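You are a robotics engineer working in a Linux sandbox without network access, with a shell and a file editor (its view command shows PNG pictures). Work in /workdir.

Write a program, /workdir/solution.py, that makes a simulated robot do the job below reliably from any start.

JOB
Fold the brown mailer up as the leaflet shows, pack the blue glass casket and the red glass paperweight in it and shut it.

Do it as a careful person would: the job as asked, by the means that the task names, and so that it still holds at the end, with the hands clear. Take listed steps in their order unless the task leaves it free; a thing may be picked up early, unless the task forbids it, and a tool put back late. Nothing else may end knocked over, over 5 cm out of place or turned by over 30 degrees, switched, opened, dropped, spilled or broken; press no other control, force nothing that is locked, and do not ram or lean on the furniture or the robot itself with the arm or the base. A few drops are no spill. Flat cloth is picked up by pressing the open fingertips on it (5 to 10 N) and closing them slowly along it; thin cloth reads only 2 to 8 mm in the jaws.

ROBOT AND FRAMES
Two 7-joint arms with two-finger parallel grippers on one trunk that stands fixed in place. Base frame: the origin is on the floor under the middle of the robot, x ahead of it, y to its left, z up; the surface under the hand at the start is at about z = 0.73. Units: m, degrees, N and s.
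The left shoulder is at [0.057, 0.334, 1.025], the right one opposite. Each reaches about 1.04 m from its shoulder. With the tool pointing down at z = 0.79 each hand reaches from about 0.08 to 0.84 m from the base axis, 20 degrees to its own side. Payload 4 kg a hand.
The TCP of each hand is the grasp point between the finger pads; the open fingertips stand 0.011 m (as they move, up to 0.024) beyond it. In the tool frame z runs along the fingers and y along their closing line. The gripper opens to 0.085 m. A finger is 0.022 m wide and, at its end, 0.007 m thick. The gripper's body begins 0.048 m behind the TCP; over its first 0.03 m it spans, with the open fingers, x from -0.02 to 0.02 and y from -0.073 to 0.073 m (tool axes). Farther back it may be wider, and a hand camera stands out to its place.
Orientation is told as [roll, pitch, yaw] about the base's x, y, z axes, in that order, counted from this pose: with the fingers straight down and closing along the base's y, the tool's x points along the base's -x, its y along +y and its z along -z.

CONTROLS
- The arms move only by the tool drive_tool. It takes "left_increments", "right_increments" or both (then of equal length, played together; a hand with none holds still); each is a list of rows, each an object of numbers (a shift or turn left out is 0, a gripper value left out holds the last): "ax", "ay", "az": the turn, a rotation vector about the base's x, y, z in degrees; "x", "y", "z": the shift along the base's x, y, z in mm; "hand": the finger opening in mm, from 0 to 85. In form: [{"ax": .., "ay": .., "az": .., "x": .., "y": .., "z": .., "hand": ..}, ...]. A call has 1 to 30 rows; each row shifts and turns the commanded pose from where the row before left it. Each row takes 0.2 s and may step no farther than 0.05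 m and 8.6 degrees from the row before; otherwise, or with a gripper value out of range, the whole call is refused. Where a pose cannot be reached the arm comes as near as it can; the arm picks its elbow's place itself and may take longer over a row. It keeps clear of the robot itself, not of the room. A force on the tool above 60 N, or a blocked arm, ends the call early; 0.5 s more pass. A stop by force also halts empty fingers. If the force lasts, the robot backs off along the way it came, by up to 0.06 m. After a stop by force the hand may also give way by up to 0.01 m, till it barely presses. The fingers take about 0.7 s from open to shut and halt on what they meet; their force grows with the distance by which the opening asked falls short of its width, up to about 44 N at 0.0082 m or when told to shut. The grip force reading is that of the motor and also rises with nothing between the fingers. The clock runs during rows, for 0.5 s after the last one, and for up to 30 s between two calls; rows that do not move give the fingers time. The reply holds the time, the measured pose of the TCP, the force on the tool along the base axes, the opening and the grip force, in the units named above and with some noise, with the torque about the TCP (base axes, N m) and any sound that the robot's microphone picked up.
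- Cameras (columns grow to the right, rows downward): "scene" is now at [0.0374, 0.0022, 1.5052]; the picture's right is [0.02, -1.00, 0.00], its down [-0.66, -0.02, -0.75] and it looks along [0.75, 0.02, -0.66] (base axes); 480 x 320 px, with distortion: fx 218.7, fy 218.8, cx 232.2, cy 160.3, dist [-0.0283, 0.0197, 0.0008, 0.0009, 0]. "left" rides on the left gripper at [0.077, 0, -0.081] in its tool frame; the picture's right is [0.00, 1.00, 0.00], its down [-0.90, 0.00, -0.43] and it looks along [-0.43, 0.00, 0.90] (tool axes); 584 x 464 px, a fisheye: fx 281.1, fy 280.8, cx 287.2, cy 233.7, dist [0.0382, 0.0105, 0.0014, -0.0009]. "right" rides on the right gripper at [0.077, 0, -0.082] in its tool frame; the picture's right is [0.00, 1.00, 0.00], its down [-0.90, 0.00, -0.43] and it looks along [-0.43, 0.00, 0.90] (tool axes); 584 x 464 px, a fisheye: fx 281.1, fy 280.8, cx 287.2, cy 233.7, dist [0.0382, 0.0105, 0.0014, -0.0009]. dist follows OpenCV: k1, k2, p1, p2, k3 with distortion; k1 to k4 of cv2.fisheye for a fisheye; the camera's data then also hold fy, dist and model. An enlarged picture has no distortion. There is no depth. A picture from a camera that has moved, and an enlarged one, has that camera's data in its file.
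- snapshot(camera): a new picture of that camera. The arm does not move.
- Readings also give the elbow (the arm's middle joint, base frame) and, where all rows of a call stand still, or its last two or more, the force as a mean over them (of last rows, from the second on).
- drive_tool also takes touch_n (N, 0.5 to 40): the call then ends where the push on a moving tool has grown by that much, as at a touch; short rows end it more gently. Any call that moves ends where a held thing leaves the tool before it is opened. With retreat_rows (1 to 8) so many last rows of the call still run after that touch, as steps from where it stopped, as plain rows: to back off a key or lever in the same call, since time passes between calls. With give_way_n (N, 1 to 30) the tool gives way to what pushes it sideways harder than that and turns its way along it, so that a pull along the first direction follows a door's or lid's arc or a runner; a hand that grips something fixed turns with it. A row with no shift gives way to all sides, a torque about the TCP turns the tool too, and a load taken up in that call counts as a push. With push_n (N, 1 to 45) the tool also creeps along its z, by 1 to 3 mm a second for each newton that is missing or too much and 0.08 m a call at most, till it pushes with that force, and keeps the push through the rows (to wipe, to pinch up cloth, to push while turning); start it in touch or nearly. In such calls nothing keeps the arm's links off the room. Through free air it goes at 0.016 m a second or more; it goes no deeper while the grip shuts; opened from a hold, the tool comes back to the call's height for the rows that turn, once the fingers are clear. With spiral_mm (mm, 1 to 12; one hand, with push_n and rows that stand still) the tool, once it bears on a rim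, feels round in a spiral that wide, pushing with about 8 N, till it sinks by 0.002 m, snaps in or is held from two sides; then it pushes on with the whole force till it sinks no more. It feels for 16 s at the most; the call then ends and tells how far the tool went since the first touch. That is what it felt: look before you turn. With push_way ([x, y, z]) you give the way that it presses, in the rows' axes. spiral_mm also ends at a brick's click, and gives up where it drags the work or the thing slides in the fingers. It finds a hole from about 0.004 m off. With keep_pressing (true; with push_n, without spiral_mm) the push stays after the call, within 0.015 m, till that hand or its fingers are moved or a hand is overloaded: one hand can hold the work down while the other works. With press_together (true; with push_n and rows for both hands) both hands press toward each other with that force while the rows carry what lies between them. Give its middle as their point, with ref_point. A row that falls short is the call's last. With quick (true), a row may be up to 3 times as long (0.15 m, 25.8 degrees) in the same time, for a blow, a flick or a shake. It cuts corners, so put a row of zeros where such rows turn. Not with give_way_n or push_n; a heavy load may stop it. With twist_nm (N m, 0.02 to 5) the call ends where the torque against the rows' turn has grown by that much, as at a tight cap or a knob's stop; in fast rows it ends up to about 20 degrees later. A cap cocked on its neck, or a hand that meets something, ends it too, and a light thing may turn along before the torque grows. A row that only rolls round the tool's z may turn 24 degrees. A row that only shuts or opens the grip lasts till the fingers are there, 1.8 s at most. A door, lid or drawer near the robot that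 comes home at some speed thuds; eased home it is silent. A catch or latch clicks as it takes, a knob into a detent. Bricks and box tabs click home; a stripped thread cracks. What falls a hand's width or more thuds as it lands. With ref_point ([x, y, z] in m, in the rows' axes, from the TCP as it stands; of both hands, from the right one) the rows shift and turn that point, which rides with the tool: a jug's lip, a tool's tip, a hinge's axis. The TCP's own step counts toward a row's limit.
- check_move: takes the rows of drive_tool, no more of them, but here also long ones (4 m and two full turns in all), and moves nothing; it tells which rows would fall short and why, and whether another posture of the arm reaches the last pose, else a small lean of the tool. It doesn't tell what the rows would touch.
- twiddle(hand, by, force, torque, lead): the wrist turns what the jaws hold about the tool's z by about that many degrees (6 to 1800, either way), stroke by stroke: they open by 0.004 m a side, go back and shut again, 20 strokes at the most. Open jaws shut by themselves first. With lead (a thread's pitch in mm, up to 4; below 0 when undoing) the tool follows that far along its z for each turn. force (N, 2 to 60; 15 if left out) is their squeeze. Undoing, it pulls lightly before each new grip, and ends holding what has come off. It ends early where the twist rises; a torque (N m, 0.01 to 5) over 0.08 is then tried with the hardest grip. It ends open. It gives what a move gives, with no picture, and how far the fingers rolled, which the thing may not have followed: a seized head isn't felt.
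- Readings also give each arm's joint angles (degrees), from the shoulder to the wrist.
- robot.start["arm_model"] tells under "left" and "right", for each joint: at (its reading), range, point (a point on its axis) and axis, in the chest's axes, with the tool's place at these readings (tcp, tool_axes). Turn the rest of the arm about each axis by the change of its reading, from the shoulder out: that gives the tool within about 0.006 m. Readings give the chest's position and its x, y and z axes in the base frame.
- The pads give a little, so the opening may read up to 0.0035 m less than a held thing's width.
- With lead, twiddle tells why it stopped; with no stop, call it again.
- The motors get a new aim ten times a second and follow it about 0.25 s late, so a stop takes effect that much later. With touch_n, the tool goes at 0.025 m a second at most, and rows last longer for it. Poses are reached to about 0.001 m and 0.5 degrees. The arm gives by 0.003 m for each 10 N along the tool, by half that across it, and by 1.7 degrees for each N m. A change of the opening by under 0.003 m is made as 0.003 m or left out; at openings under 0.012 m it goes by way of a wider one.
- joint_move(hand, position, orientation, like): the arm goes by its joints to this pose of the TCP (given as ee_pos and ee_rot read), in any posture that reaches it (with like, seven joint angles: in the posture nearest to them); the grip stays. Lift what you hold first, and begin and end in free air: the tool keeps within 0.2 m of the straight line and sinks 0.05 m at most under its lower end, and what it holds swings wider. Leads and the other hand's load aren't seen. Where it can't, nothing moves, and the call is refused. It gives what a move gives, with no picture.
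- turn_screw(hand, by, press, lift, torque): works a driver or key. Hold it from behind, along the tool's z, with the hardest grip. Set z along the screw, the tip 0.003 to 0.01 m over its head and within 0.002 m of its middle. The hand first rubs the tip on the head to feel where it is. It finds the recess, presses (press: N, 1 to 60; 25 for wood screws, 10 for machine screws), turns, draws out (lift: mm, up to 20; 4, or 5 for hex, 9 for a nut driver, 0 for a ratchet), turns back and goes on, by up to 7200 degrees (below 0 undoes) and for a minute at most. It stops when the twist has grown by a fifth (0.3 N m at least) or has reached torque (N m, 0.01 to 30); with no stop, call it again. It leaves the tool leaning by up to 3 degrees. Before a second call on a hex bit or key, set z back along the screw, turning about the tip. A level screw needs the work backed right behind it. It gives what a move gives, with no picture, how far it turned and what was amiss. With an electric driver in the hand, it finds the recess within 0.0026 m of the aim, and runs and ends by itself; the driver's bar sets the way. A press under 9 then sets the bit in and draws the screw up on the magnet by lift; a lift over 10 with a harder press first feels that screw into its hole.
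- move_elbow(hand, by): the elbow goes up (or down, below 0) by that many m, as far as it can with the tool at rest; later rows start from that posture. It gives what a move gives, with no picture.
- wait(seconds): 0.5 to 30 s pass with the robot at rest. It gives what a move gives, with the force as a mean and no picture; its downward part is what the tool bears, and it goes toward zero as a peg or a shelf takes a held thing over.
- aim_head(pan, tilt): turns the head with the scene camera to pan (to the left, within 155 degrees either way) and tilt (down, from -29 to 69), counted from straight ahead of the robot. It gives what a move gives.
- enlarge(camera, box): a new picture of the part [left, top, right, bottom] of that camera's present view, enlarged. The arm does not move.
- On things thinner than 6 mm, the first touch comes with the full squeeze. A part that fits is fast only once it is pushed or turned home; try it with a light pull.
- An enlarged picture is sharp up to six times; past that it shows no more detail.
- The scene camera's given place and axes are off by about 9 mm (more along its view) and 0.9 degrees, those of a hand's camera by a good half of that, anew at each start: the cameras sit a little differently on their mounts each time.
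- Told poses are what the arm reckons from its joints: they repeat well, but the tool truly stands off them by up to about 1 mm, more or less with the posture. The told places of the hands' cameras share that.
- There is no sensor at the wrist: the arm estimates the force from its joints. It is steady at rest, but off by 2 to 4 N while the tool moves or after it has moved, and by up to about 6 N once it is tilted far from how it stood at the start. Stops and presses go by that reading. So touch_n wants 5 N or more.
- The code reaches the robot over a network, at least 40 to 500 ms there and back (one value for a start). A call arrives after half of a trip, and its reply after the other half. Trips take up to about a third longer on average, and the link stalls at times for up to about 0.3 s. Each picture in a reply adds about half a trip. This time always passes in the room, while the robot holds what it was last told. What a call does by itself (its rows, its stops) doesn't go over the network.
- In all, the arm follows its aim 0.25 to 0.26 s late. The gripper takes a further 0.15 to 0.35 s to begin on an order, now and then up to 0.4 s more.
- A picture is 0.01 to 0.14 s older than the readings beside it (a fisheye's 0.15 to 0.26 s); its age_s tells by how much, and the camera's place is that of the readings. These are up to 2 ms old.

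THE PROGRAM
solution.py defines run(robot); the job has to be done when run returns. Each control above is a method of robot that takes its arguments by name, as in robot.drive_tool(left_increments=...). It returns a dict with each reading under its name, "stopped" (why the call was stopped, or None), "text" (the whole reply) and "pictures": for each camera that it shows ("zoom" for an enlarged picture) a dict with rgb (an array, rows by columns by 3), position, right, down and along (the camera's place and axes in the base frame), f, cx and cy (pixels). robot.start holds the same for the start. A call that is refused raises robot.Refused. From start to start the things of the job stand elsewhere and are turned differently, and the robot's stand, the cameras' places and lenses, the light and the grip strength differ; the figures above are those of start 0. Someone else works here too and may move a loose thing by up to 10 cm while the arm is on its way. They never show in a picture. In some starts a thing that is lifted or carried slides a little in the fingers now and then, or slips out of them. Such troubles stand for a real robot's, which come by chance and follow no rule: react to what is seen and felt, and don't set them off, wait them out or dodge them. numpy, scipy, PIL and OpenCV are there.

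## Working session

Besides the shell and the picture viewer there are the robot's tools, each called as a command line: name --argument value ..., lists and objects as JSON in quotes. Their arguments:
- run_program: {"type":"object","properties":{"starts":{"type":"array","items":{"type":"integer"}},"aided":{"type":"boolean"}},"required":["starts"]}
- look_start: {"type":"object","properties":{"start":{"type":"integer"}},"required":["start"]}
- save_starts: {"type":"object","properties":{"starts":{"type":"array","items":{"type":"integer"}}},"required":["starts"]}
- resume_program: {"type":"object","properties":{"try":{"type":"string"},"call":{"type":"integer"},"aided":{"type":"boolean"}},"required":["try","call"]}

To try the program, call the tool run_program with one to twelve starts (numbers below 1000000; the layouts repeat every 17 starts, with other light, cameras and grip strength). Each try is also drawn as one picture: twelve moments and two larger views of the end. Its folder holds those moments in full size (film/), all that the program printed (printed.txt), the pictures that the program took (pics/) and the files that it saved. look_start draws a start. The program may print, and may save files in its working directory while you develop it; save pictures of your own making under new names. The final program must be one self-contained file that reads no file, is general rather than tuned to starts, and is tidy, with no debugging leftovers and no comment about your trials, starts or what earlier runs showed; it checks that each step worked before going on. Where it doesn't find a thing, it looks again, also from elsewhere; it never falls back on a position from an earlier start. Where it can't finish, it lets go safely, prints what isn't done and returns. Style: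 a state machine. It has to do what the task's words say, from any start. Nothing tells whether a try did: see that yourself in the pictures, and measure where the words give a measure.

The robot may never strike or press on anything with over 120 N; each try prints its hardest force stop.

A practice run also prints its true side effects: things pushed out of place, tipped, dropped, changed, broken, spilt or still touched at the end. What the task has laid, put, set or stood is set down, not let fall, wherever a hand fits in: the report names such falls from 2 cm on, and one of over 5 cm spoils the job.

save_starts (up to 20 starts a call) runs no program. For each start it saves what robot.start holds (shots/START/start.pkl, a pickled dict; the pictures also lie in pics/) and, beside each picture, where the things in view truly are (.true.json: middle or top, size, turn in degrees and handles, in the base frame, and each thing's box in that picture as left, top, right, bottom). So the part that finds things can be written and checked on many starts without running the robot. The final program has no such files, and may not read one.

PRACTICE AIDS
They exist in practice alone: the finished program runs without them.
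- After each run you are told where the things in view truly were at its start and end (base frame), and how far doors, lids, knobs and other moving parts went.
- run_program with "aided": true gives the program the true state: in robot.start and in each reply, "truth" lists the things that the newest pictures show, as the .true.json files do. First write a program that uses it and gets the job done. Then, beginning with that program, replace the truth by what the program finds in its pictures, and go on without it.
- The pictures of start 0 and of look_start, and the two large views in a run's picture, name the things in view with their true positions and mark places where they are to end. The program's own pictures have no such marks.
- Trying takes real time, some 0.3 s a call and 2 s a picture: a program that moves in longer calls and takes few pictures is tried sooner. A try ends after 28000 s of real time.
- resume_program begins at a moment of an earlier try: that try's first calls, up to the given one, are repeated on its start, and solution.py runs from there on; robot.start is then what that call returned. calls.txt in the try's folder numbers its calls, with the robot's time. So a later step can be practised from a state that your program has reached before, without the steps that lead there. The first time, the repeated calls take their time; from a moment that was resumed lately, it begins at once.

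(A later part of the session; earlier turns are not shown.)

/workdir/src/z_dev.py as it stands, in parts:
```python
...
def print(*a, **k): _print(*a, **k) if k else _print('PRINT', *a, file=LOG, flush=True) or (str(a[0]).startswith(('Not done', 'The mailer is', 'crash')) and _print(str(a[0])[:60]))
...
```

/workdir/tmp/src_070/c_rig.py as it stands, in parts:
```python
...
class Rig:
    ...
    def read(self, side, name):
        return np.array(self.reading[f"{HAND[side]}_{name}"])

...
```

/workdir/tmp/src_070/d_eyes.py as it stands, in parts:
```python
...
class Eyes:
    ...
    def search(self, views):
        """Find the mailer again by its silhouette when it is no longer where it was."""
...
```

```bash
cd /workdir && grep -n -B6 -A8 "out of reach" runs/072_start26/log.txt | cut -c1-260 | head -90
```

```text
464-  check_wing_in:1729 1119 l[-241 -50 215] F[0 0 -2] w36 e1 q32/162/-62/115 
465-  check_wing_in:1729 1123 l[-20 -69 215] F[-2 -1 -1] w36 e1 q51/175/-49/151 
466-  check_wing_in:1729 1124 ELBOW l[-20 -70 215] F[-2 -1 -1] w36 e1 q51/175/-49/151 
467-  check_wing_in:1729 1127 l[-161 -69 214] F[-1 3 0] w36 e140 q103/175/-47/175 left SHORT: row 5 (row 5: joint 5, 7 at its end (1 is at the shoulder); short by 0.035 m and 0.0 degrees)
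468-  check_wing_in:1729 1127 l[-163 -69 214] F[0 3 1] w36 e137 q104/175/-47/175 left SHORT: row 1 (row 1: joint 5, 7 at its end (1 is at the shoulder); short by 0.033 m and 0.0 degrees)
469-  check_wing_in:1729 1128 l[-164 -69 214] F[-1 2 0] w36 e136 q104/175/-46/175 left SHORT: row 1 (row 1: joint 5, 7 at its end (1 is at the shoulder); short by 0.033 m and 0.0 degrees)
470:FAIL fold the right wing check_wing_in Setback('a pose is out of reach')
471:PRINT fold the right wing: a pose is out of reach
472-  let_go:1216 1130 l[-164 -69 213] F[-2 2 0] w58 e0 q98/175/-45/175 
473-  withdraw:1230 1131 l[-162 -69 236] F[-2 1 -1] w58 e25 q115/175/-50/175 left SHORT: row 2 (row 2: joint 5, 7 at its end (1 is at the shoulder); short by 0.024 m and 0.0 degrees)
474:PRINT while withdrawing: a pose is out of reach
475-  withdraw:1230 1132 r[254 -51 240] F[0 1 -1] w0 e1 q20/-19/67/-92 
476-  withdraw:1230 1133 r[254 -51 260] F[-1 0 0] w0 e0 q21/-18/70/-93 
477-  withdraw:1230 1139 JM r[540 -172 246] F[-1 -1 0] w0 e306 q10/-1/64/14 
478-STATE fold the right wing call 592 try 2
479-  grab_wall:1196 1145 l[-85 -62 151] F[-2 0 1] w36 e0 q111/113/-65/48 
480-  grab_wall:1196 1148 ELBOW l[-85 -61 151] F[1 1 1] w36 e0 q68/165/-21/-13 
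481-SEE 65 grab_wall:1196 at [475.7 157.9 -81.6] moved [ 0.5 -0.5  0.4] err [ 0.7 -1.1  0.4] n=304 q=0.92 
482-  grab_wall:1197 1152 l[-84 -24 48] F[-2 -1 3] w10 e1 q18/142/1/7 
--
518-  check_wing_in:1729 1257 l[-240 -51 215] F[-2 1 -1] w0 e1 q-20/173/-60/102 
519-  check_wing_in:1729 1262 l[-19 -70 215] F[0 1 0] w0 e1 q50/175/-50/150 
520-  check_wing_in:1729 1263 ELBOW l[-20 -70 215] F[0 1 0] w0 e0 q50/175/-50/151 
521-  check_wing_in:1729 1265 l[-161 -70 215] F[1 1 0] w0 e139 q102/175/-47/175 left SHORT: row 5 (row 5: joint 5, 7 at its end (1 is at the shoulder); short by 0.033 m and 0.0 degrees)
522-  check_wing_in:1729 1266 l[-163 -69 215] F[1 1 0] w0 e137 q102/175/-47/175 left SHORT: row 1 (row 1: joint 5, 7 at its end (1 is at the shoulder); short by 0.033 m and 0.0 degrees)
523-  check_wing_in:1729 1267 l[-165 -69 214] F[1 1 2] w0 e135 q101/176/-47/174 left SHORT: row 1 (row 1: joint 5, 7 at its end (1 is at the shoulder); short by 0.033 m and 0.0 degrees)
524:FAIL fold the left wing check_wing_in Setback('a pose is out of reach')
525:PRINT fold the left wing: a pose is out of reach
526-  withdraw:1230 1268 l[-163 -69 236] F[1 2 -1] w0 e24 q116/175/-52/175 left SHORT: row 2 (row 2: joint 5, 7 at its end (1 is at the shoulder); short by 0.024 m and 0.0 degrees)
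527:PRINT while withdrawing: a pose is out of reach
528-  withdraw:1230 1269 r[255 -50 239] F[0 0 0] w36 e1 q25/-20/67/-90 
529-  withdraw:1230 1270 r[255 -50 260] F[0 1 0] w36 e1 q25/-19/71/-91 
530-  withdraw:1230 1276 JM r[539 -175 246] F[0 0 1] w36 e307 q9/-1/64/14 
531-STATE fold the left wing call 652 try 2
532-  grab_wall:1196 1283 r[140 -77 165] F[1 1 0] w36 e59 q-21/32/42/111 
533-  grab_wall:1196 1284 r[83 -62 152] F[1 1 1] w36 e2 q-18/36/44/105 
534-SEE 70 grab_wall:1196 at [478.  157.9 -82.1] moved [ 0.8  0.1 -0.2] err [-0.  -0.1 -0.1] n=227 q=0.92 
535-  grab_wall:1197 1288 r[85 -24 48] F[2 0 1] w10 e1 q-11/44/32/98 iR=90
--
540-  fold_wing:1716 1292 l[-159 -42 216] F[1 2 0] w0 e164 q115/175/-48/175 left SHORT: row 1 (row 1: joint 5, 7 at its end (1 is at the shoulder); short by 0.007 m and 2.0 degrees)
541-  fold_wing:1716 1293 l[-159 -37 213] F[-1 2 0] w0 e158 q115/175/-47/174 left SHORT: row 1 (row 1: joint 5, 7 at its end (1 is at the shoulder); short by 0.007 m and 2.0 degrees)
542-  fold_wing:1716 1294 l[-157 -33 211] F[-2 1 -2] w0 e154 q115/175/-47/175 left SHORT: row 1 (row 1: joint 5, 7 at its end (1 is at the shoulder); short by 0.007 m and 2.0 degrees)
543-  fold_wing:1716 1294 l[-156 -30 209] F[-1 -1 -2] w0 e151 q115/175/-47/175 left SHORT: row 1 (row 1: joint 5, 7 at its end (1 is at the shoulder); short by 0.01 m and 4.0 degrees)
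544-  fold_wing:1716 1295 l[-155 -28 209] F[-2 0 -1] w0 e149 q116/175/-47/175 left SHORT: row 1 (row 1: joint 5, 7 at its end (1 is at the shoulder); short by 0.01 m and 4.0 degrees)
545-  fold_wing:1716 1296 l[-154 -26 207] F[-2 0 -1] w0 e146 q116/175/-46/175 left SHORT: row 1 (row 1: joint 5, 7 at its end (1 is at the shoulder); short by 0.01 m and 4.0 degrees)
546:FAIL fold the left wing fold_wing Setback('a pose is out of reach')
547:PRINT fold the left wing: a pose is out of reach
548-  withdraw:1230 1297 l[-154 -26 260] F[0 1 0] w0 e1 q107/172/-56/175 
549-  withdraw:1230 1309 JM l[-389 -25 246] F[-2 2 -1] w0 e227 q-21/6/67/25 ba=90
550-  let_go:1216 1311 r[85 -25 48] F[0 1 1] w32 e1 q-11/44/32/98 
551-  withdraw:1230 1312 r[86 -52 124] F[0 1 1] w32 e1 q-17/39/41/102 
552-  withdraw:1230 1314 r[85 -51 259] F[1 1 1] w32 e2 q-22/29/60/116 
553-  withdraw:1230 1320 JM r[540 -174 246] F[-1 -1 1] w32 e467 q10/-1/64/13 
554-  check_wing_in:1729 1324 l[-19 -70 214] F[-1 3 1] w0 e2 q-38/19/52/-55 
555-  check_wing_in:1729 1325 ELBOW l[-20 -70 214] F[-1 3 1] w0 e1 q-38/19/52/-54 
```

```bash
cd /workdir && sed -n 405,466p runs/072_start26/log.txt | cut -c1-220
```

```text
STATE pack the paperweight call 510 try 1
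  pick_up:1600 979 r[271 32 125] F[0 1 0] w60 e2 q11/-9/44/-19 
THING 54 red  1.31 [620.3 -82.5 761. ] err [-0.7  0.5  0. ] 1 tilt 0
  pick_up:1600 983 r[282 51 123] F[0 1 1] w60 e1 q-3/2/45/26 
THING 55 red  1.27 [619.3 -81.5 761. ] err [-1.7  1.5  0. ] 1 tilt 0
THING 55 red  1.31 [620.3 -82.5 761. ] err [-0.7  0.5  0. ] 1 tilt 0
THING 55 red  1.27 [619.3 -81.5 761. ] err [-1.7  1.5  0. ] 1 tilt 0
THING 55 red  1.19 [620.3 -81.9 756.3] err [-0.7  1.1 -4.7] 1 tilt 0
THING 55 red  1.15 [620.3 -81.9 756.3] err [-0.7  1.1 -4.7] 1 tilt 0
  pick_up:1621 988 r[258 115 75] F[-2 -2 0] w85 e1 q9/-10/76/-13 
THING 56 red  1.19 [621.3 -81.9 756.3] err [ 0.3  1.1 -4.7] 1 tilt 0
  pick_up:1625 990 r[259 115 50] F[-1 -1 0] w85 e1 q9/-10/73/-13 
  pick_up:1626 992 r[259 115 17] F[-1 -1 -1] w85 e0 q8/-10/70/-13 
  pick_up:1628 994 r[259 115 17] F[1 1 -1] w53 e1 q8/-10/71/-13 
  pack:1671 995 r[259 115 62] F[0 -1 0] w53 e1 q8/-10/76/-13 
  pack:1672 1001 r[184 -39 71] F[1 2 -1] w53 e1 q-20/30/63/96 
SEE 57 pack:1673 at [473.9 159.9 -82.9] moved [ 0.3  0.2 -0.2] err [-0.1 -0.1  0.1] n=186 q=0.97 
  pack:1675 1005 r[90 -9 110] F[1 1 0] w53 e1 q-25/36/72/116 
  pack:1677 1006 r[24 0 109] F[1 2 -1] w53 e1 q-24/36/80/117 
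  set_down:1643 1010 r[32 4 17] F[0 2 -1] w53 e1 q-23/38/70/114 
  set_down:1648 1012 r[33 4 15] F[-1 1 1] w59 e0 q-23/38/70/114 
  set_down:1649 1014 r[10 -10 112] F[-1 1 0] w59 e1 q-24/35/81/117 
  pack:1680 1016 r[230 -70 152] F[0 1 1] w59 e2 q-28/34/60/117 
  check_packed:1684 1019 l[-21 -70 215] F[0 -1 -1] w0 e1 q-42/19/52/-53 
  check_packed:1684 1020 ELBOW l[-21 -70 215] F[0 0 -1] w0 e1 q-42/19/52/-53 
  check_packed:1684 1023 l[-301 -70 215] F[2 3 1] w0 e1 q-19/-2/47/18 
SEE 58 check_packed:1685 at [473.6 159.9 -82.6] moved [-0.3 -0.   0.3] err [-0.4 -0.1  0.4] n=326 q=0.91 
THING 59 red  0.90 [482.1 128.7 754. ] err [-0.9  0.7  0. ] 1 tilt 0
STATE fold the tuck call 540 try 1
  fold_tuck:1698 1029 r[281 0 260] F[-1 0 0] w0 e1 q-6/-29/69/11 
  grab_wall:1196 1036 l[-87 -62 151] F[0 1 1] w36 e2 q-16/33/24/117 
SEE 60 grab_wall:1196 at [474.3 159.6 -82.6] moved [ 0.7 -0.3 -0. ] err [ 0.3 -0.4  0.4] n=314 q=0.95 
  grab_wall:1197 1041 l[-84 -24 48] F[0 -1 0] w10 e1 q28/68/-5/83 
  fold_tuck:1701 1044 r[132 61 269] F[1 -1 -1] w40 e1 q1/-60/72/-66 
SEE 61 fold_tuck:1701 at [473.7 156.8 -82.1] moved [-0.6 -2.8  0.5] err [-0.3 -1.2  0.9] n=189 q=0.91 
  fold_tuck:1702 1048 r[41 60 207] F[-1 -1 -1] w3 e1 q-1/-65/60/-63 li=-0
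  fold_tuck:1703 1053 r[42 32 176] F[-1 0 0] w3 e0 q2/-143/102/99 tu=97
  fold_tuck:1704 1056 
  fold_tuck:1705 1061 r[99 1 215] F[1 1 0] w34 e1 q-1/-128/66/56 tu=54
  release_wall:1202 1063 l[-134 -56 133] F[-1 3 -1] w36 e1 q-15/37/17/122 tL=92
  release_wall:1203 1070 l[-224 -50 155] F[2 2 0] w36 e17 q-2/-12/44/1 
  release_wall:1203 1072 l[-239 -49 160] F[0 0 0] w36 e1 q12/-16/50/-65 
SEE 62 check_tuck:1711 at [474.8 158.2 -82.3] moved [ 1.1  1.4 -0.1] err [ 0.8  0.2 -0.3] n=310 q=0.93 tu=54/54
STATE fold the right wing call 560 try 1
  grab_wall:1196 1080 l[-174 -56 157] F[0 1 -1] w36 e92 q-31/2/34/126 
  grab_wall:1196 1083 l[-84 -63 152] F[0 1 0] w36 e2 q-22/36/26/113 
SEE 63 grab_wall:1196 at [474.9 158.1 -81.9] moved [ 0.  -0.1  0.3] err [0.9 0.1 0.1] n=259 q=0.95 
  grab_wall:1197 1087 l[-86 -24 48] F[-1 4 1] w10 e1 q6/105/6/45 iL=88
  fold_wing:1716 1090 r[183 83 140] F[-1 -1 -1] w0 e1 q2/-71/85/43 
SEE 64 fold_wing:1716 at [475.1 158.4 -82. ] moved [ 0.3  0.2 -0.1] err [ 0.1 -0.6 -0. ] n=228 q=0.92 
  fold_wing:1717 1092 r[114 83 120] F[-1 -2 0] w0 e0 q0/-65/95/31 
  fold_wing:1718 1097 r[39 31 120] F[3 -2 0] w0 e1 q-8/-117/60/89 iR=88 li=-3 wR=151
  fold_wing:1719 1101 
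  fold_wing:1721 1104 r[174 24 138] F[0 0 0] w0 e0 q-1/-82/71/69 li=-1 wR=86
  release_wall:1202 1107 l[-135 -56 133] F[1 1 0] w36 e1 q72/137/-19/26 
  release_wall:1203 1111 l[-240 -50 161] F[0 0 -2] w36 e1 q44/152/-55/127 
  release_wall:1203 1112 ELBOW l[-240 -49 161] F[0 -1 -3] w36 e1 q31/157/-53/122 
  fold_wing:1725 1116 r[240 -51 160] F[0 -1 0] w0 e1 q42/-35/60/-78 
  fold_wing:1725 1118 ELBOW r[240 -51 160] F[-1 -1 -1] w0 e1 q19/-22/54/-89 
  check_wing_in:1729 1119 l[-241 -50 215] F[0 0 -2] w36 e1 q32/162/-62/115 
  check_wing_in:1729 1123 l[-20 -69 215] F[-2 -1 -1] w36 e1 q51/175/-49/151 
  check_wing_in:1729 1124 ELBOW l[-20 -70 215] F[-2 -1 -1] w36 e1 q51/175/-49/151 
```

```bash
cd /workdir && sed -n 325,462p src/f_job.py; cat src/z_dev.py
```

```text
    def side_bends(self, side):
        """Measure how far a side's outer wall is up and how far its inner wall is bent from that."""
        outer, top, inner = side_folds(side, 0, 0, 0)
        angles = self.eyes.measure(self.eyes.views(side), {outer: (0, 92), top: (-20, 120)})
        return angles[outer], angles[top] + angles.get(inner, 0)

    def lift_side(self, side):
        """Raise a side flap until its outer wall stands, starting the creases of the wall's top."""
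        rig = self.rig
        self.hold_inside(-side, (-side * 4, 0))
        self.pry(side, Flap((side * 160, 0), (side, 0), 69, 1))
        stages = [(5, 48, 12, 0), (15, 50, 14, 0), (27, 50, 16, 0), (40, 48, 18, 3), (52, 50, 18, 8),
                  (65, 52, 18, 12), (78, 55, 18, 16), (91, 58, 18, 20), (91, 68, 18, 20)]
        rig.move(side, [under_side(side, *stage) for stage in stages], 10)
        rig.wait(3)
        rig.move(side, [under_side(side, *stage) for stage in stages[:4:-1] + [(45, 35, 18, 12)]] + [beside_flap(side)])
        self.eyes.angles.update(side_folds(side, 49, 11, 23))

    def check_side_up(self, side):
        require(self.side_bends(side)[0] > 38, "the side wall stayed down")

    def square_walls(self):
        """Push the front and back walls upright again, as the ears and the side flap drag them outward.

        The ears of a leaning wall stand so high that the side cannot be rolled over them.
        """
        rig = self.rig
        self.hold_inside(LEFT, (0, 0))
        rig.rise(RIGHT, 200)
        rig.home(RIGHT)
        for end, shifts in ((FRONT, [(10, -25, 100), (0, -8, 30)]), (BACK, [(90, 0, 30), (50, 0, 0)])):
            start = behind_wall(end, min(self.eyes.angles[WALL[end]], 78) - 7)
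            far, near = (start.moved(*shift) for shift in shifts)
            self.approach(RIGHT, far)
            rig.move(RIGHT, [near, start], 30)
            rig.move(RIGHT, [behind_wall(end, angle) for angle in (80, 88, 94, 94)], 5)
            rig.wait(2)
            rig.move(RIGHT, [behind_wall(end, 80), start, near, far])
            self.eyes.angles[WALL[end]] = 87
            self.step_aside(RIGHT)
            rig.home(RIGHT)
        self.unhold()

    def check_walls(self):
        angles = self.inspect({"front": (64, 96), "back": (64, 96)})
        require(min(angles["front"], angles["back"]) > 84 - 2 * self.repeats, "a wall leans outward")

    def crease_top(self, side):
        """Break the crease between the outer wall and its top, which the inner wall cannot lever over."""
        rig, self.ridge_gave = self.rig, False
        self.hold_inside(-side, (-side * 4, 0))
        rig.fly(side, beside_flap(side))
        self.approach(side, on_ridge(side, 52, 10, 60, -30))
        rig.move(side, [on_ridge(side, *stage) for stage in ((52, 10, 60, -6), (70, 10, 58, 0), (90, 12, 55, 0))], 8)
        stiffness = 1 if side == RIGHT else 1.3
        stages = (90, 30, 45, 7), (89.5, 50, 30, 11), (88.5, 75, 10, 14), (88, 95, -7, 18)
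        rig.move(side, [on_ridge(side, outer, top, lean, (depth + 2 * self.repeats) / stiffness)
                        for outer, top, lean, depth in stages for _ in range(3)], 4, turn=4)
        rig.wait(4)
        pose = on_ridge(side, 88, 90, -4, 0)
        self.ridge_gave = rig.force(side)[2] > 12 and abs(rig.pose(side).tip[2] - pose.tip[2]) < 6
        rig.move(side, [pose, pose.moved(side * 8, 0, 25), pose.moved(side * 35, 0, 75)], 15)
        self.eyes.angles.update(side_folds(side, 52, 53, 24))
        rig.clicks = 0

    def check_crease(self, side):
        require(self.side_bends(side)[1] > 58 or self.ridge_gave, "the side wall's top is not creased")

    def roll_in(self, side):
        """Take the side between the open fingers and close them, which rolls the inner wall down inside."""
        rig = self.rig
        self.hold_inside(-side, (-side * 4, 0))
        bent = 34 if self.repeats else 0  # a side that has sprung open stays bent farther
        path = [astride_side(side, outer, top, inner + share * bent, 45, 30, 64).moved(side * gap, 0, 0)
                for outer, top, inner, share, gap in ((50, 38, 15, 1, 8), (60, 48, 22, .9, 4), (70, 52, 25, .65, 4),
                                                      (80, 56, 28, .4, 4), (90, 60, 30, .2, 0))]
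        self.approach(side, path[0].moved(side * 25, 0, 20))
        rig.move(side, path, 10)
        stages = [(70, 35, 43, 25), (78, 42, 42, 20), (85, 50, 42, 15), (90, 58, 42, 10), (90, 68, 42, 6),
                  (85, 80, 38, 3), (80, 92, 33, 1)]
        for group in (stages[:3], stages[3:5], stages[5:]):
            rig.move(side, [astride_side(side, 90, *stage) for stage in group for _ in range(3)], 6)
        pinch = astride_side(side, 90, 90, 90, 28, 0).moved(side * .5, 0, 0).opened(7)
        for _ in range(3):
            grip = self.drop_tabs(side, pinch)
            if rig.clicks >= 2:
                break
            pinch = pinch.opened(np.clip(pinch.opening + (grip - 18) / 3.5, 1, 8))
            rig.move(side, [pinch.opened(14)], 10)
        free = pinch.moved(0, 0, -12).opened(26)
        rig.move(side, [free] * 4 + [free.backed(70)])
        self.eyes.angles.update(side_folds(side, 90, 92, 88), front=88, back=88)
        self.seat_tabs(side)
        rig.move(side, [rig.pose(side).moved(side * 90, 10, 90)], 40)
        rig.home(side)
        self.unhold()

    def drop_tabs(self, side, pinch):
        """Pinch the rolled wall so that its tabs stand over the slots, push them in and ease off. Gives the grip.

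        Too light a grip slides down the card; too hard a one keeps the inner wall from sliding along the outer.
        """
        rig = self.rig
        for lift in (0, 4, 8, 11):
            rig.move(side, [pinch.moved(0, 0, lift)] * 5, 6)
            if rig.width(side) < 9.9:
                break
        for depth in (14, 20, 28):
            rig.move(side, [pinch.moved(0, 0, -depth)] * 3, 4)
            if rig.clicks >= 2 or rig.force(side)[2] > 32:
                break
        grip, eased = float(rig.read(side, "gripper_force")), pinch.moved(0, 0, -4 - depth / 2)
        rig.move(side, [eased] + [eased.opened(14)] * 4)
        return grip

    def seat_tabs(self, side):
        """Press on the rolled wall's top until its tabs click into the base."""
        rig = self.rig
        ridge = Pose(np.array([side * 83, 4, 72.0]), about_u(22) @ about_v(-side * 5) @ tool_axes(DOWN, [0, 1, 0]))
        rig.move(side, [ridge.moved(0, 0, 30)] * 4 + [ridge.moved(0, 0, 12)], 15)
        rig.sync(side)
        for depth in range(4, 25, 4):
            rig.move(side, [ridge.moved(0, 0, -depth)] * 2, 3)
            if rig.force(side)[2] > (20 if rig.clicks >= 2 else 30):
                break
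        rig.move(side, [ridge.moved(0, 0, 30)], 10)

    def check_side_home(self, side):
        outer = "outer" + SUFFIX[side]
        if self.inspect({outer: (42, 90)})[outer] < 82:
            self.eyes.angles.update(side_folds(side, self.eyes.angles[outer], 58, 60))
            raise Setback("the side wall sprang open", "square the walls" if side == RIGHT else "crease the left side")
        require(self.rig.clicks >= 2, "the inner wall's tabs did not click home")
        self.eyes.angles.update({**side_folds(side, 90, 92, 88), **{ear(side, end): 90 for end in WALL}})

    # -- packing

    def slide_box(self, place):


# ================= development hooks
import pickle, sys, os
np.set_printoptions(precision=1, suppress=True, linewidth=200)
LOG = open('log.txt', 'w')
def say(*a): print(*a, file=LOG, flush=True)
_print = print
def print(*a, **k): _print(*a, **k) if k else _print('PRINT', *a, file=LOG, flush=True) or (str(a[0]).startswith(('Not done', 'The mailer is', 'crash')) and _print(str(a[0])[:60]))
TRUTH, FRESH, NPIC = {}, {}, [0]
_N = {'front wall': 'front', 'back wall': 'back', 'lid': 'lid', 'tuck flap': 'tuck'}
for _s, _x in (('left', 'L'), ('right', 'R')):
    for _a, _b in (('back ear', 'back ear'), ('front ear', 'front ear'), ('lid wing', 'wing'), ('outer wall', 'outer'), ('wall top', 'top'), ('inner wall', 'inner')): _N[_s + ' ' + _a] = _b + _x
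def _short(n): return ''.join(w[0] for w in n[:-1].split()) + n[-1] if n[-1] in 'LR' else n[:2]
def _tang(T): return {_N[n]: t['now'] for n, t in T.items() if n in _N and 'now' in t}
def _side(x):
    A = _tang(TRUTH); k = side_folds(x, 0, 0, 0); return " ".join("%.1f" % A[n] for n in k) + " tab u%.1f z%.1f" % tuple(abs(on_panel("inner" + SUFFIX[x], [x * 231.5, 30, 1.5], A)[0][[0]]).tolist() + [on_panel("inner" + SUFFIX[x], [x * 231.5, 30, 1.5], A)[0][2]])
def _tplace():
    m = TRUTH.get('brown mailer'); return None if m is None else np.r_[np.array(m['centre'][:2]) * 1000, m['yaw']]
def _caller():
    f = sys._getframe(2); out = []
    while f:
        if isinstance(f.f_locals.get('self'), Job) and f.f_code.co_name not in ('approach', '<listcomp>', 'inspect', 'view_from_left_hand', 'step_aside', 'side_bends', 'measure_lid'): out.append('%s:%d' % (f.f_code.co_name, f.f_lineno))
        f = f.f_back
    return out[0] if out else ''
_call = Rig.call; _last = [{}]
def call(self, control, **a):
    r = _call(self, control, **a); FRESH.clear()
    for t in r.get('truth') or []: n = t['name'].replace('brown mailer ', ''); TRUTH[n] = FRESH[n] = t
    if control in ('drive_tool', 'joint_move', 'move_elbow') or control == 'wait' and a['seconds'] > .6:
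        o = '  %-18s %4.0f' % (_caller(), r['time_s']) + {'move_elbow': ' ELBOW', 'joint_move': ' JM'}.get(control, '')
        for s in HAND:
            if HAND[s] + '_increments' in a or a.get('hand') == HAND[s]:
                o += ' %s%s F%s w%.0f e%.0f q%d/%d/%d/%d' % (HAND[s][0], self.pose_of(*self.tcp(s), self.width(s)).tip.round().astype(int), self.force(s).round().astype(int), self.width(s), np.linalg.norm(self.tcp(s)[0] - self.aim[s][0]), *self.read(s, 'joint angles')[[2, 4, 5, 6]])
        A = _tang(FRESH); ch = {n: v for n, v in A.items() if abs(v - _last[0].get(n, 0)) > 1.5}; _last[0].update(ch)
        o += ' ' + ' '.join('%s=%.0f' % (_short(n), v) for n, v in sorted(ch.items()))
        if _caller().startswith(('roll_in', 'drop_tabs', 'seat_tabs', 'x_')):
            o += ''.join(' | %s g%.0f w%.1f' % (_side(s), self.read(s, 'gripper_force'), self.width(s)) for s in HAND if HAND[s] + '_increments' in a)
        if r['stopped']: o += ' STOP ' + str(r['stopped'])[:90]
        o += ''.join(' ' + l.replace('hand out of reach, approached as far as the arm can', 'SHORT')[:150] for l in r['text'].split('\n') if 'heard' in l or 'out of reach' in l and control != 'move_elbow' or 'stops so far' in l)
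        say(re.sub(r'(?<=\S) +', ' ', o).replace('[ ', '['))
    return r
Rig.call = call
_vinit = View.__init__
def vinit(self, camera, picture, *a): _vinit(self, camera, picture, *a); self.raw = picture; self.truth = dict(FRESH)
View.__init__ = vinit
def _dump(eyes, views, tag, **k):
    NPIC[0] += 1
    pickle.dump(dict(views=[(v.camera, {**v.raw, 'rgb': cv2.imencode('.png', v.raw['rgb'])[1]}) for v in views], mounts=eyes.mounts, casts=eyes.casts, place=eyes.rig.frame.place, angles=dict(eyes.angles), tang=_tang(TRUTH), tplace=_tplace(), truth=dict(TRUTH), tag=tag, wide={k: v for k, v in eyes.wide.raw.items() if k != 'rgb'}, **k), open('v%03d.pkl' % NPIC[0], 'wb'))
_settle = Eyes.settle; _fit = fit_mailer; _q = [0]
def fit_mailer(*a, **k): r = _fit(*a, **k); _q[0] = r[2:]; return r
def settle(self, views, free=()):
    _dump(self, views, _caller(), free=free); before = self.rig.frame.place
    try: _settle(self, views, free)
    finally:
        tp = _tplace(); A = _tang(TRUTH)
        say('SEE %d %s at %s moved %s err %s n=%d q=%.2f' % (NPIC[0], _caller(), self.rig.frame.place, self.rig.frame.place - before, None if tp is None else self.rig.frame.place - tp, *_q[0]), ' '.join('%s=%.0f/%.0f' % (_short(n), v, A.get(n, -99)) for n, v in sorted(self.angles.items()) if n in free or n in A and abs(v - A[n]) > 6))
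Eyes.settle = settle
_cal = Eyes.calibrate
def calibrate(self):
    _cal(self); tp = _tplace(); say('CAL', self.rig.frame.place, None if tp is None else self.rig.frame.place - tp, _q[0], *self.mounts.values(), *[(c * 100).round() for c in map(np.array, self.casts.values())])
Eyes.calibrate = calibrate
_ft = fit_thing; _seen = []
def fit_thing(view, thing, near):
    r = _ft(view, thing, near); t = TRUTH.get(thing.name)
    if not any(view is v for v in _seen): _seen[:] = _seen[-2:] + [view]; _dump(JOB[0].eyes, [view], 'thing', thing=tuple(thing), near=near)
    say('THING', NPIC[0], thing.name[:4], '%.2f' % r[0], r[1], *([] if t is None else ['err', r[1] - np.r_[t['centre'][:2], t.get('foot_top_z', [0, 0])[1]] * 1000, round((r[2] - t['yaw'] - (90 if thing is PAPERWEIGHT else 0) + 90) % 180 - 90), 'tilt', t.get('tilt')])); return r
JOB, CALLS, MODEL = [], [0], [None]
class _Stop(Exception): pass
_attempt = attempt
def attempt(job, name, action):
    JOB[:] = [job]; r = job.rig
    if name[0] == '>': return Setback('', name[1:])
    if action is STATES[name].step:
        L = job.layout
        pickle.dump(dict(state=name, mounts=job.eyes.mounts, casts=job.eyes.casts, angles=job.eyes.angles, place=r.frame.place, asked=r.asked, holder=job.holder, braced=r.braced, clicks=r.clicks, layout=L and dict(edge=L.edge, goal=L.goal, room=L.room.astype(np.float16)), wide=job.eyes.wide and job.eyes.wide.raw, model=MODEL[0], calls=CALLS[0], aim=r.aim), open('state_%03d.pkl' % CALLS[0], 'wb'))
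        say('STATE', name, 'call', CALLS[0], 'try', job.repeats + 1, *(['goal', L.goal, 'edge', L.edge] if 'blank' in name else []))
        if name == STOP_AT: raise _Stop
    def logged(job, *a):
        try: action(job, *a)
        except Setback as e:
            say('FAIL', name, action.__name__, repr(e)[:200])
            if HALT: raise _Stop
            raise
    return _attempt(job, name, logged)
_call2 = Rig.call
def call2(self, control, **a):
    CALLS[0] += 1; return _call2(self, control, **a)
Rig.call = call2
_run = run
def run(robot):
    global STOP_AT
    if RESUME and robot.start['time_s'] > 1:
        pass
        S = pickle.load(open(RESUME, 'rb')); CALLS[0] = S['calls']; MODEL[0] = S['model']; robot.start.update({k: v for k, v in S['model'].items() if k not in robot.start})
        _init = Job.__init__
        def init(self, robot):
            _init(self, robot); self.eyes.mounts.update(S['mounts']); self.eyes.angles = S['angles']; self.rig.frame = Frame(*S['place']); self.rig.asked = S['asked']; self.holder = S['holder']
            self.rig.braced = S.get('braced', {}); self.rig.clicks = S.get('clicks', 0); self.rig.aim = S.get('aim', self.rig.aim)
            if 'left_ee_pos' not in robot.start: self.rig.wait(.5)
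            self.eyes.casts.update(S.get('casts', dict(left=(-.2, -.23), right=(-.16, -.27)))); self.eyes.wide = View('scene', S['wide'], self.eyes.mounts, self.eyes.casts)
            L = self.layout = Layout.__new__(Layout); L.edge = S['layout']['edge']; L.room = S['layout']['room'].astype(np.float32); L.plan = TableMap(self.eyes.wide, 5); L.goal = L.best_place()
        Job.__init__ = init
        old = dict(STATES); STATES.clear(); STATES.update({'>' + (FIRST or S['state']): State(None, None), **old})
    else: MODEL[0] = {k: robot.start[k] for k in ('arm_model', 'chest axes', 'chest position')}
    try: _run(robot)
    except _Stop: print('stopped')
    except Exception:
        import traceback; say(traceback.format_exc()); print('crash')
```

```bash
cd /workdir && cat src/e_poses.py | sed -n 1,159p
```

```text
# ---------------------------------------------------------------- hand poses at the mailer

ERECTED = {"front": 89, "back": 89, **{name + x: angle for x in "LR" for name, angle in (
    ("front ear", 90), ("back ear", 90), ("outer", 90), ("top", 92), ("inner", 88))}}


def against(name, point, angles, axes):
    """Closed fingertips against the outer face of a panel, at a point of the flat blank."""
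    spot, panel = on_panel(name, [*point, 0], angles)
    tip = spot + axes[:, :2] @ ([10, 5] * np.tanh(-5 * panel[:, 2] @ axes[:, :2]))
    return Pose(np.r_[tip[:2], max(tip[2], corner_drop(axes) + 1)], axes)


class Flap:
    """Poses in which the narrow side of the closed fingers lifts a flap that lies on the table."""

    def __init__(self, hinge, away, length, camera):
        self.hinge, self.away = np.r_[hinge, 0.0], np.r_[away, 0.0]
        self.length, self.camera = length, camera

    def nose(self, out, height, lean=0):
        """The fingers' leading corner this far out from the hinge and this high, leaning over the flap."""
        c, s = cos_sin(lean)
        return Pose(self.hinge + self.away * (out + 11 * c) + UP * (height + 11 * s),
                    tool_axes(self.away * s + DOWN * c, self.away * self.camera))

    def at(self, angle, bite, lap=0, lean=0):
        """The flap held at an angle; the fingers press in by bite and reach below its edge by lap."""
        c, s = cos_sin(angle)
        if angle <= 90:
            return self.nose(self.length * c + 1.5 * s - bite * c ** .5, self.length * s - .5 - lap, lean)
        return self.nose((self.length - lap) * c + 1.5 * s, (self.length - lap) * s + 1.5 - 1.5 * c, lean)


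def corner_cage(place, corner, side, heading, gap):
    """Closed fingertips on the table in a notch between an ear and a side wall of the blank lying at a place."""
    frame = Frame(*place)
    half = (11, 7) if heading % 180 == 0 else (7, 11)
    point = frame.to_world([corner[0] * (137 + gap + half[0]), corner[1] * (58 + gap + half[1]), 0])
    axes = tool_axes(reaching(side, point), about_z(place[2] + heading)[:, 0])
    return point + UP * (corner_drop(axes) - 2), axes


def wing_pinch(back, wing, out, opening):
    """The left wing between the fingers, whose tips are this far out from its crease."""
    tip, panel = on_panel("wingL", [-77 - out, 188, 1.5], {"back": back, "wingL": wing})
    return Pose(tip, tool_axes(panel[:, 0], panel[:, 1]), opening)


def behind_back_wall(angle):
    def blend(values):
        return np.interp(angle, [45, 70, 95, 120, 150], values)

    axes = leaning(blend([168, 162, 160, 163, 170]), blend([64, 61, 58, 52, 48]), UP)
    return against("back", (-62, blend([122, 118, 114, 112, 110])), {"back": angle}, axes)


def ear(side, end):
    return f"{WALL[end]} ear{SUFFIX[side]}"


def behind_ear(side, end, angle):
    def blend(back, front):
        return np.interp(angle, [0, 45, 90, 150], back if end == BACK else front)

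    name = ear(side, end)
    axes = leaning(blend([160, 172, 188, 198], [186, 182, 178, 174]), blend([57, 57, 60, 62], [57] * 4), [0, 1, 0])
    point = side * (85 + blend([36, 36, 36, 38], [38, 36, 33, 36])), end * 83
    return against(name, point, {WALL[end]: 86, name: angle}, mirrored(-side, axes))


def behind_wall(end, angle):
    """The right hand behind the front wall, or behind the root of the wing that the back wall carries."""
    if end == BACK:
        return against("wingR", (97, 187), {"back": angle}, leaning(15, 56, [0, 1, 0]))
    return against("front", (45, -105), {"front": angle}, leaning(-70, 25, [0, -1, 0]))


def side_folds(side, outer, top, inner):
    return {"outer" + SUFFIX[side]: outer, "top" + SUFFIX[side]: top, "inner" + SUFFIX[side]: inner}


def under_side(side, outer, bend, lap, lean):
    """The fingers lifting a side flap by its edge; bend is shared by the two creases of the wall's top."""
    name, angles = "inner" + SUFFIX[side], side_folds(side, outer, bend / 2, bend / 2)
    axes = mirrored(side, about_u(8 * outer / 90) @ leaning(0, lean, [1, 0, 0]))
    if outer + bend + lean > 95:
        return against(name, (side * (229 - lap), 0), angles, axes)
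    return Pose(on_panel(name, [side * 229, 0, 0], angles)[0] + axes[:, 2] * lap + axes[:, 0] * 9, axes)


def beside_flap(side):
    """The hand clear of a side flap that stands half up."""
    return under_side(side, 45, 35, 18, 12).moved(side * 40, 0, 30)


def on_ridge(side, outer, top, lean, depth):
    """The fingertips on the crease between a side wall's top and its inner wall."""
    axes = mirrored(side, about_u(8) @ leaning(0, lean, [1, 0, 0]))
    ridge, _ = on_panel("inner" + SUFFIX[side], [side * 163, 0, 0], side_folds(side, outer, top, 27))
    return Pose(ridge + axes[:, 2] * depth + axes[:, 0] * 2, axes)


def astride_side(side, outer, top, inner, out, lean, opening=None):
    """One finger on the inner wall, this far from its crease; the other on the outer wall unless opened wider."""
    spot, _ = on_panel("inner" + SUFFIX[side], [side * (163 + out), 0, 0], side_folds(side, outer, top, inner))
    axes = about_v(side * lean) @ about_u(22) @ tool_axes(DOWN, [0, 1, 0])
    across = axes[:, 1] * np.sign(axes[0, 1]) * side
    if opening is None:
        opening = (89.8 - side * spot[0]) / abs(across[0])
    return Pose(spot + across * opening / 2 + [0, 2, 4], axes, opening)


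def wall_pinch(side, opening):
    return Pose(np.array([side * 85.0, -24, 48]), about_u(20) @ tool_axes(DOWN, [0, -1, 0]), opening)


def tipped_at(u):
    """How a hand that reaches into the box this far along it is tipped, so as to clear the nearer side wall."""
    return about_v(np.clip(-.38 * u, -15, 15))


def tuck_pinch(angle, opening):
    """The tuck's right corner between the fingers."""
    tip, panel = on_panel("tuck", [42, 262.4, 1.5], {**ERECTED, "tuck": angle})
    c, s = cos_sin(55)
    return Pose(tip, tool_axes(panel @ [-s, -c, 0], panel @ [c, -s, 0]), opening)


def under_tuck(lid, tuck):
    """The right hand's closed fingers, from the side, against the tuck's inner face."""
    tip, _ = on_panel("tuck", [48, 272, 14], {**ERECTED, "lid": lid, "tuck": tuck})
    return Pose(tip, leaning(-8, 84, [0, 1, 0]))


def behind_wing(side, angle):
    name = "wing" + SUFFIX[side]
    axes = mirrored(-side, leaning(np.interp(angle, [0, 45, 90, 150], [160, 172, 188, 200]), 72, [0, 1, 0]))
    return against(name, (side * 117, 176.6), {**ERECTED, name: angle}, axes)


def astride_lid(lid, tuck, opening=None):
    """One finger on the tuck, the other on the lid unless opened wider."""
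    angles, lean = {**ERECTED, "lid": lid + 1, "tuck": tuck}, np.interp(lid, [20, 55], [0, 20])
    out = np.interp(tuck, [70, 100], [45, 42]) - np.interp(lid, [0, 45, 60, 73], [0, 2, 7, 14])
    spot, _ = on_panel("tuck", [0, 234.4 + out, 0], angles)
    across = np.r_[0, cos_sin(lean)]
    if opening is None:
        point, panel = on_panel("lid", [0, 180, 0], angles)
        opening = (point - spot) @ panel[:, 2] / (across @ panel[:, 2])
    return Pose(spot + across * opening / 2, about_u(lean) @ tool_axes(DOWN, [-1, 0, 0]), opening)


def on_lid(lid, lean=0, opening=76):
    """One finger on the lid, the other clear in front of the box."""
    spot, _ = on_panel("lid", [0, 189.4, 0], {**ERECTED, "lid": lid + 1})
    return Pose(spot - np.r_[0, cos_sin(lean)] * opening / 2, about_u(lean) @ tool_axes(DOWN, [-1, 0, 0]), opening)
```

```bash
cd /workdir && cat > tmp/j6.py <<'E'
import sys,re,glob,collections
for d in sorted(sum([glob.glob(f'runs/{r}_start*') for r in sys.argv[1:]],[])):
    try: L=open(d+'/log.txt').read().split('\n')
    except: continue
    mn=collections.defaultdict(lambda:999); at=None
    for l in L:
        m=re.match(r'\s+(\w+):\d+ ',l)
        if l.startswith('SEE') and 'fold_wing' in l: at=re.search(r'at (\[.*?\])',l)[1]
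        if not m: continue
        for s,q in re.findall(r' ([lr])\[[^\]]*\] F\[[^\]]*\] w\S+ e\S+ q(\S+)',l):
            j=[int(x) for x in q.split('/')]
            mn[(m[1],s)]=min(mn[(m[1],s)],j[2])
    print(d[5:],at,' '.join(f'{k[0]}/{k[1]}={v}' for k,v in mn.items() if v<12))
E
python3 tmp/j6.py 072 067 066 065 064 063
```

```text
063_start110 [485.1 165.8 -80.7] hold/r=6 set_front/l=7 square_walls/r=-32 roll_in/r=-13 roll_in/l=-28 drop_tabs/l=3 seat_tabs/l=-12 grab_wall/l=-3
063_start59 [484.3 166.7 -82.6] hold/r=7 set_front/l=7 square_walls/r=-54 roll_in/r=-15 roll_in/l=-49 drop_tabs/l=-45 seat_tabs/l=-48 grab_wall/l=-8
063_start61 [476.5 134.7 -82.4] hold/r=5 set_front/l=3 square_walls/r=-54 crease_top/r=5 roll_in/r=-8 roll_in/l=-26 drop_tabs/l=9 seat_tabs/l=-9 grab_wall/l=0
063_start63 [475.5 136.5 -83.4] hold/r=3 unhold/r=8 set_front/l=2 square_walls/r=-50 crease_top/r=3 roll_in/r=-9 roll_in/l=-26 drop_tabs/l=10 seat_tabs/l=-9 grab_wall/l=-2
063_start65 None hold/r=4 unhold/r=9 set_front/l=2
064_start110 None 
065_start110 None 
066_start110 None 
067_start110 None 
072_start114 [471.9 135.5 -87.7] hold/r=5 unhold/r=11 set_front/l=2 crease_top/r=1 roll_in/r=-9 roll_in/l=-25 drop_tabs/l=11 seat_tabs/l=-7 grab_wall/l=-2
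072_start115 [538.5 150.5 -88.1] roll_in/r=3 roll_in/l=-40 drop_tabs/l=-24 seat_tabs/l=-34 grab_wall/l=7
072_start116 [472.6 131.8 -89.1] hold/r=5 unhold/r=10 set_front/l=2 crease_top/r=6 roll_in/r=-8 roll_in/l=-26 drop_tabs/l=10 seat_tabs/l=-8 grab_wall/l=0
072_start120 [530.3 131.9 -89.9] set_front/l=10 roll_in/r=-1 roll_in/l=-33 drop_tabs/l=-2 seat_tabs/l=-20 grab_wall/l=5
072_start26 [477.2 157.7 -81.9] set_front/l=2 crease_top/r=0 roll_in/r=-4 roll_in/l=-42 drop_tabs/l=-33 seat_tabs/l=-34 grab_wall/l=-65 release_wall/l=-55 check_wing_in/l=-98 let_go/l=-45 withdraw/l=-56 fold_wing/l=-105
072_start31 [472.7 126.8 -89. ] hold/r=9 set_front/l=1 crease_top/r=2 roll_in/r=-8 roll_in/l=-51 drop_tabs/l=-51 seat_tabs/l=-52 grab_wall/l=-1
072_start42 [485.1 170.1 -82.4] hold/r=8 set_front/l=7 roll_in/r=-4 roll_in/l=-50 drop_tabs/l=-45 seat_tabs/l=-48 grab_wall/l=-7
072_start43 [477.9 159.9 -81. ] set_front/l=2 crease_top/r=0 roll_in/r=-5 roll_in/l=-40 drop_tabs/l=-25 seat_tabs/l=-27 grab_wall/l=-5
```

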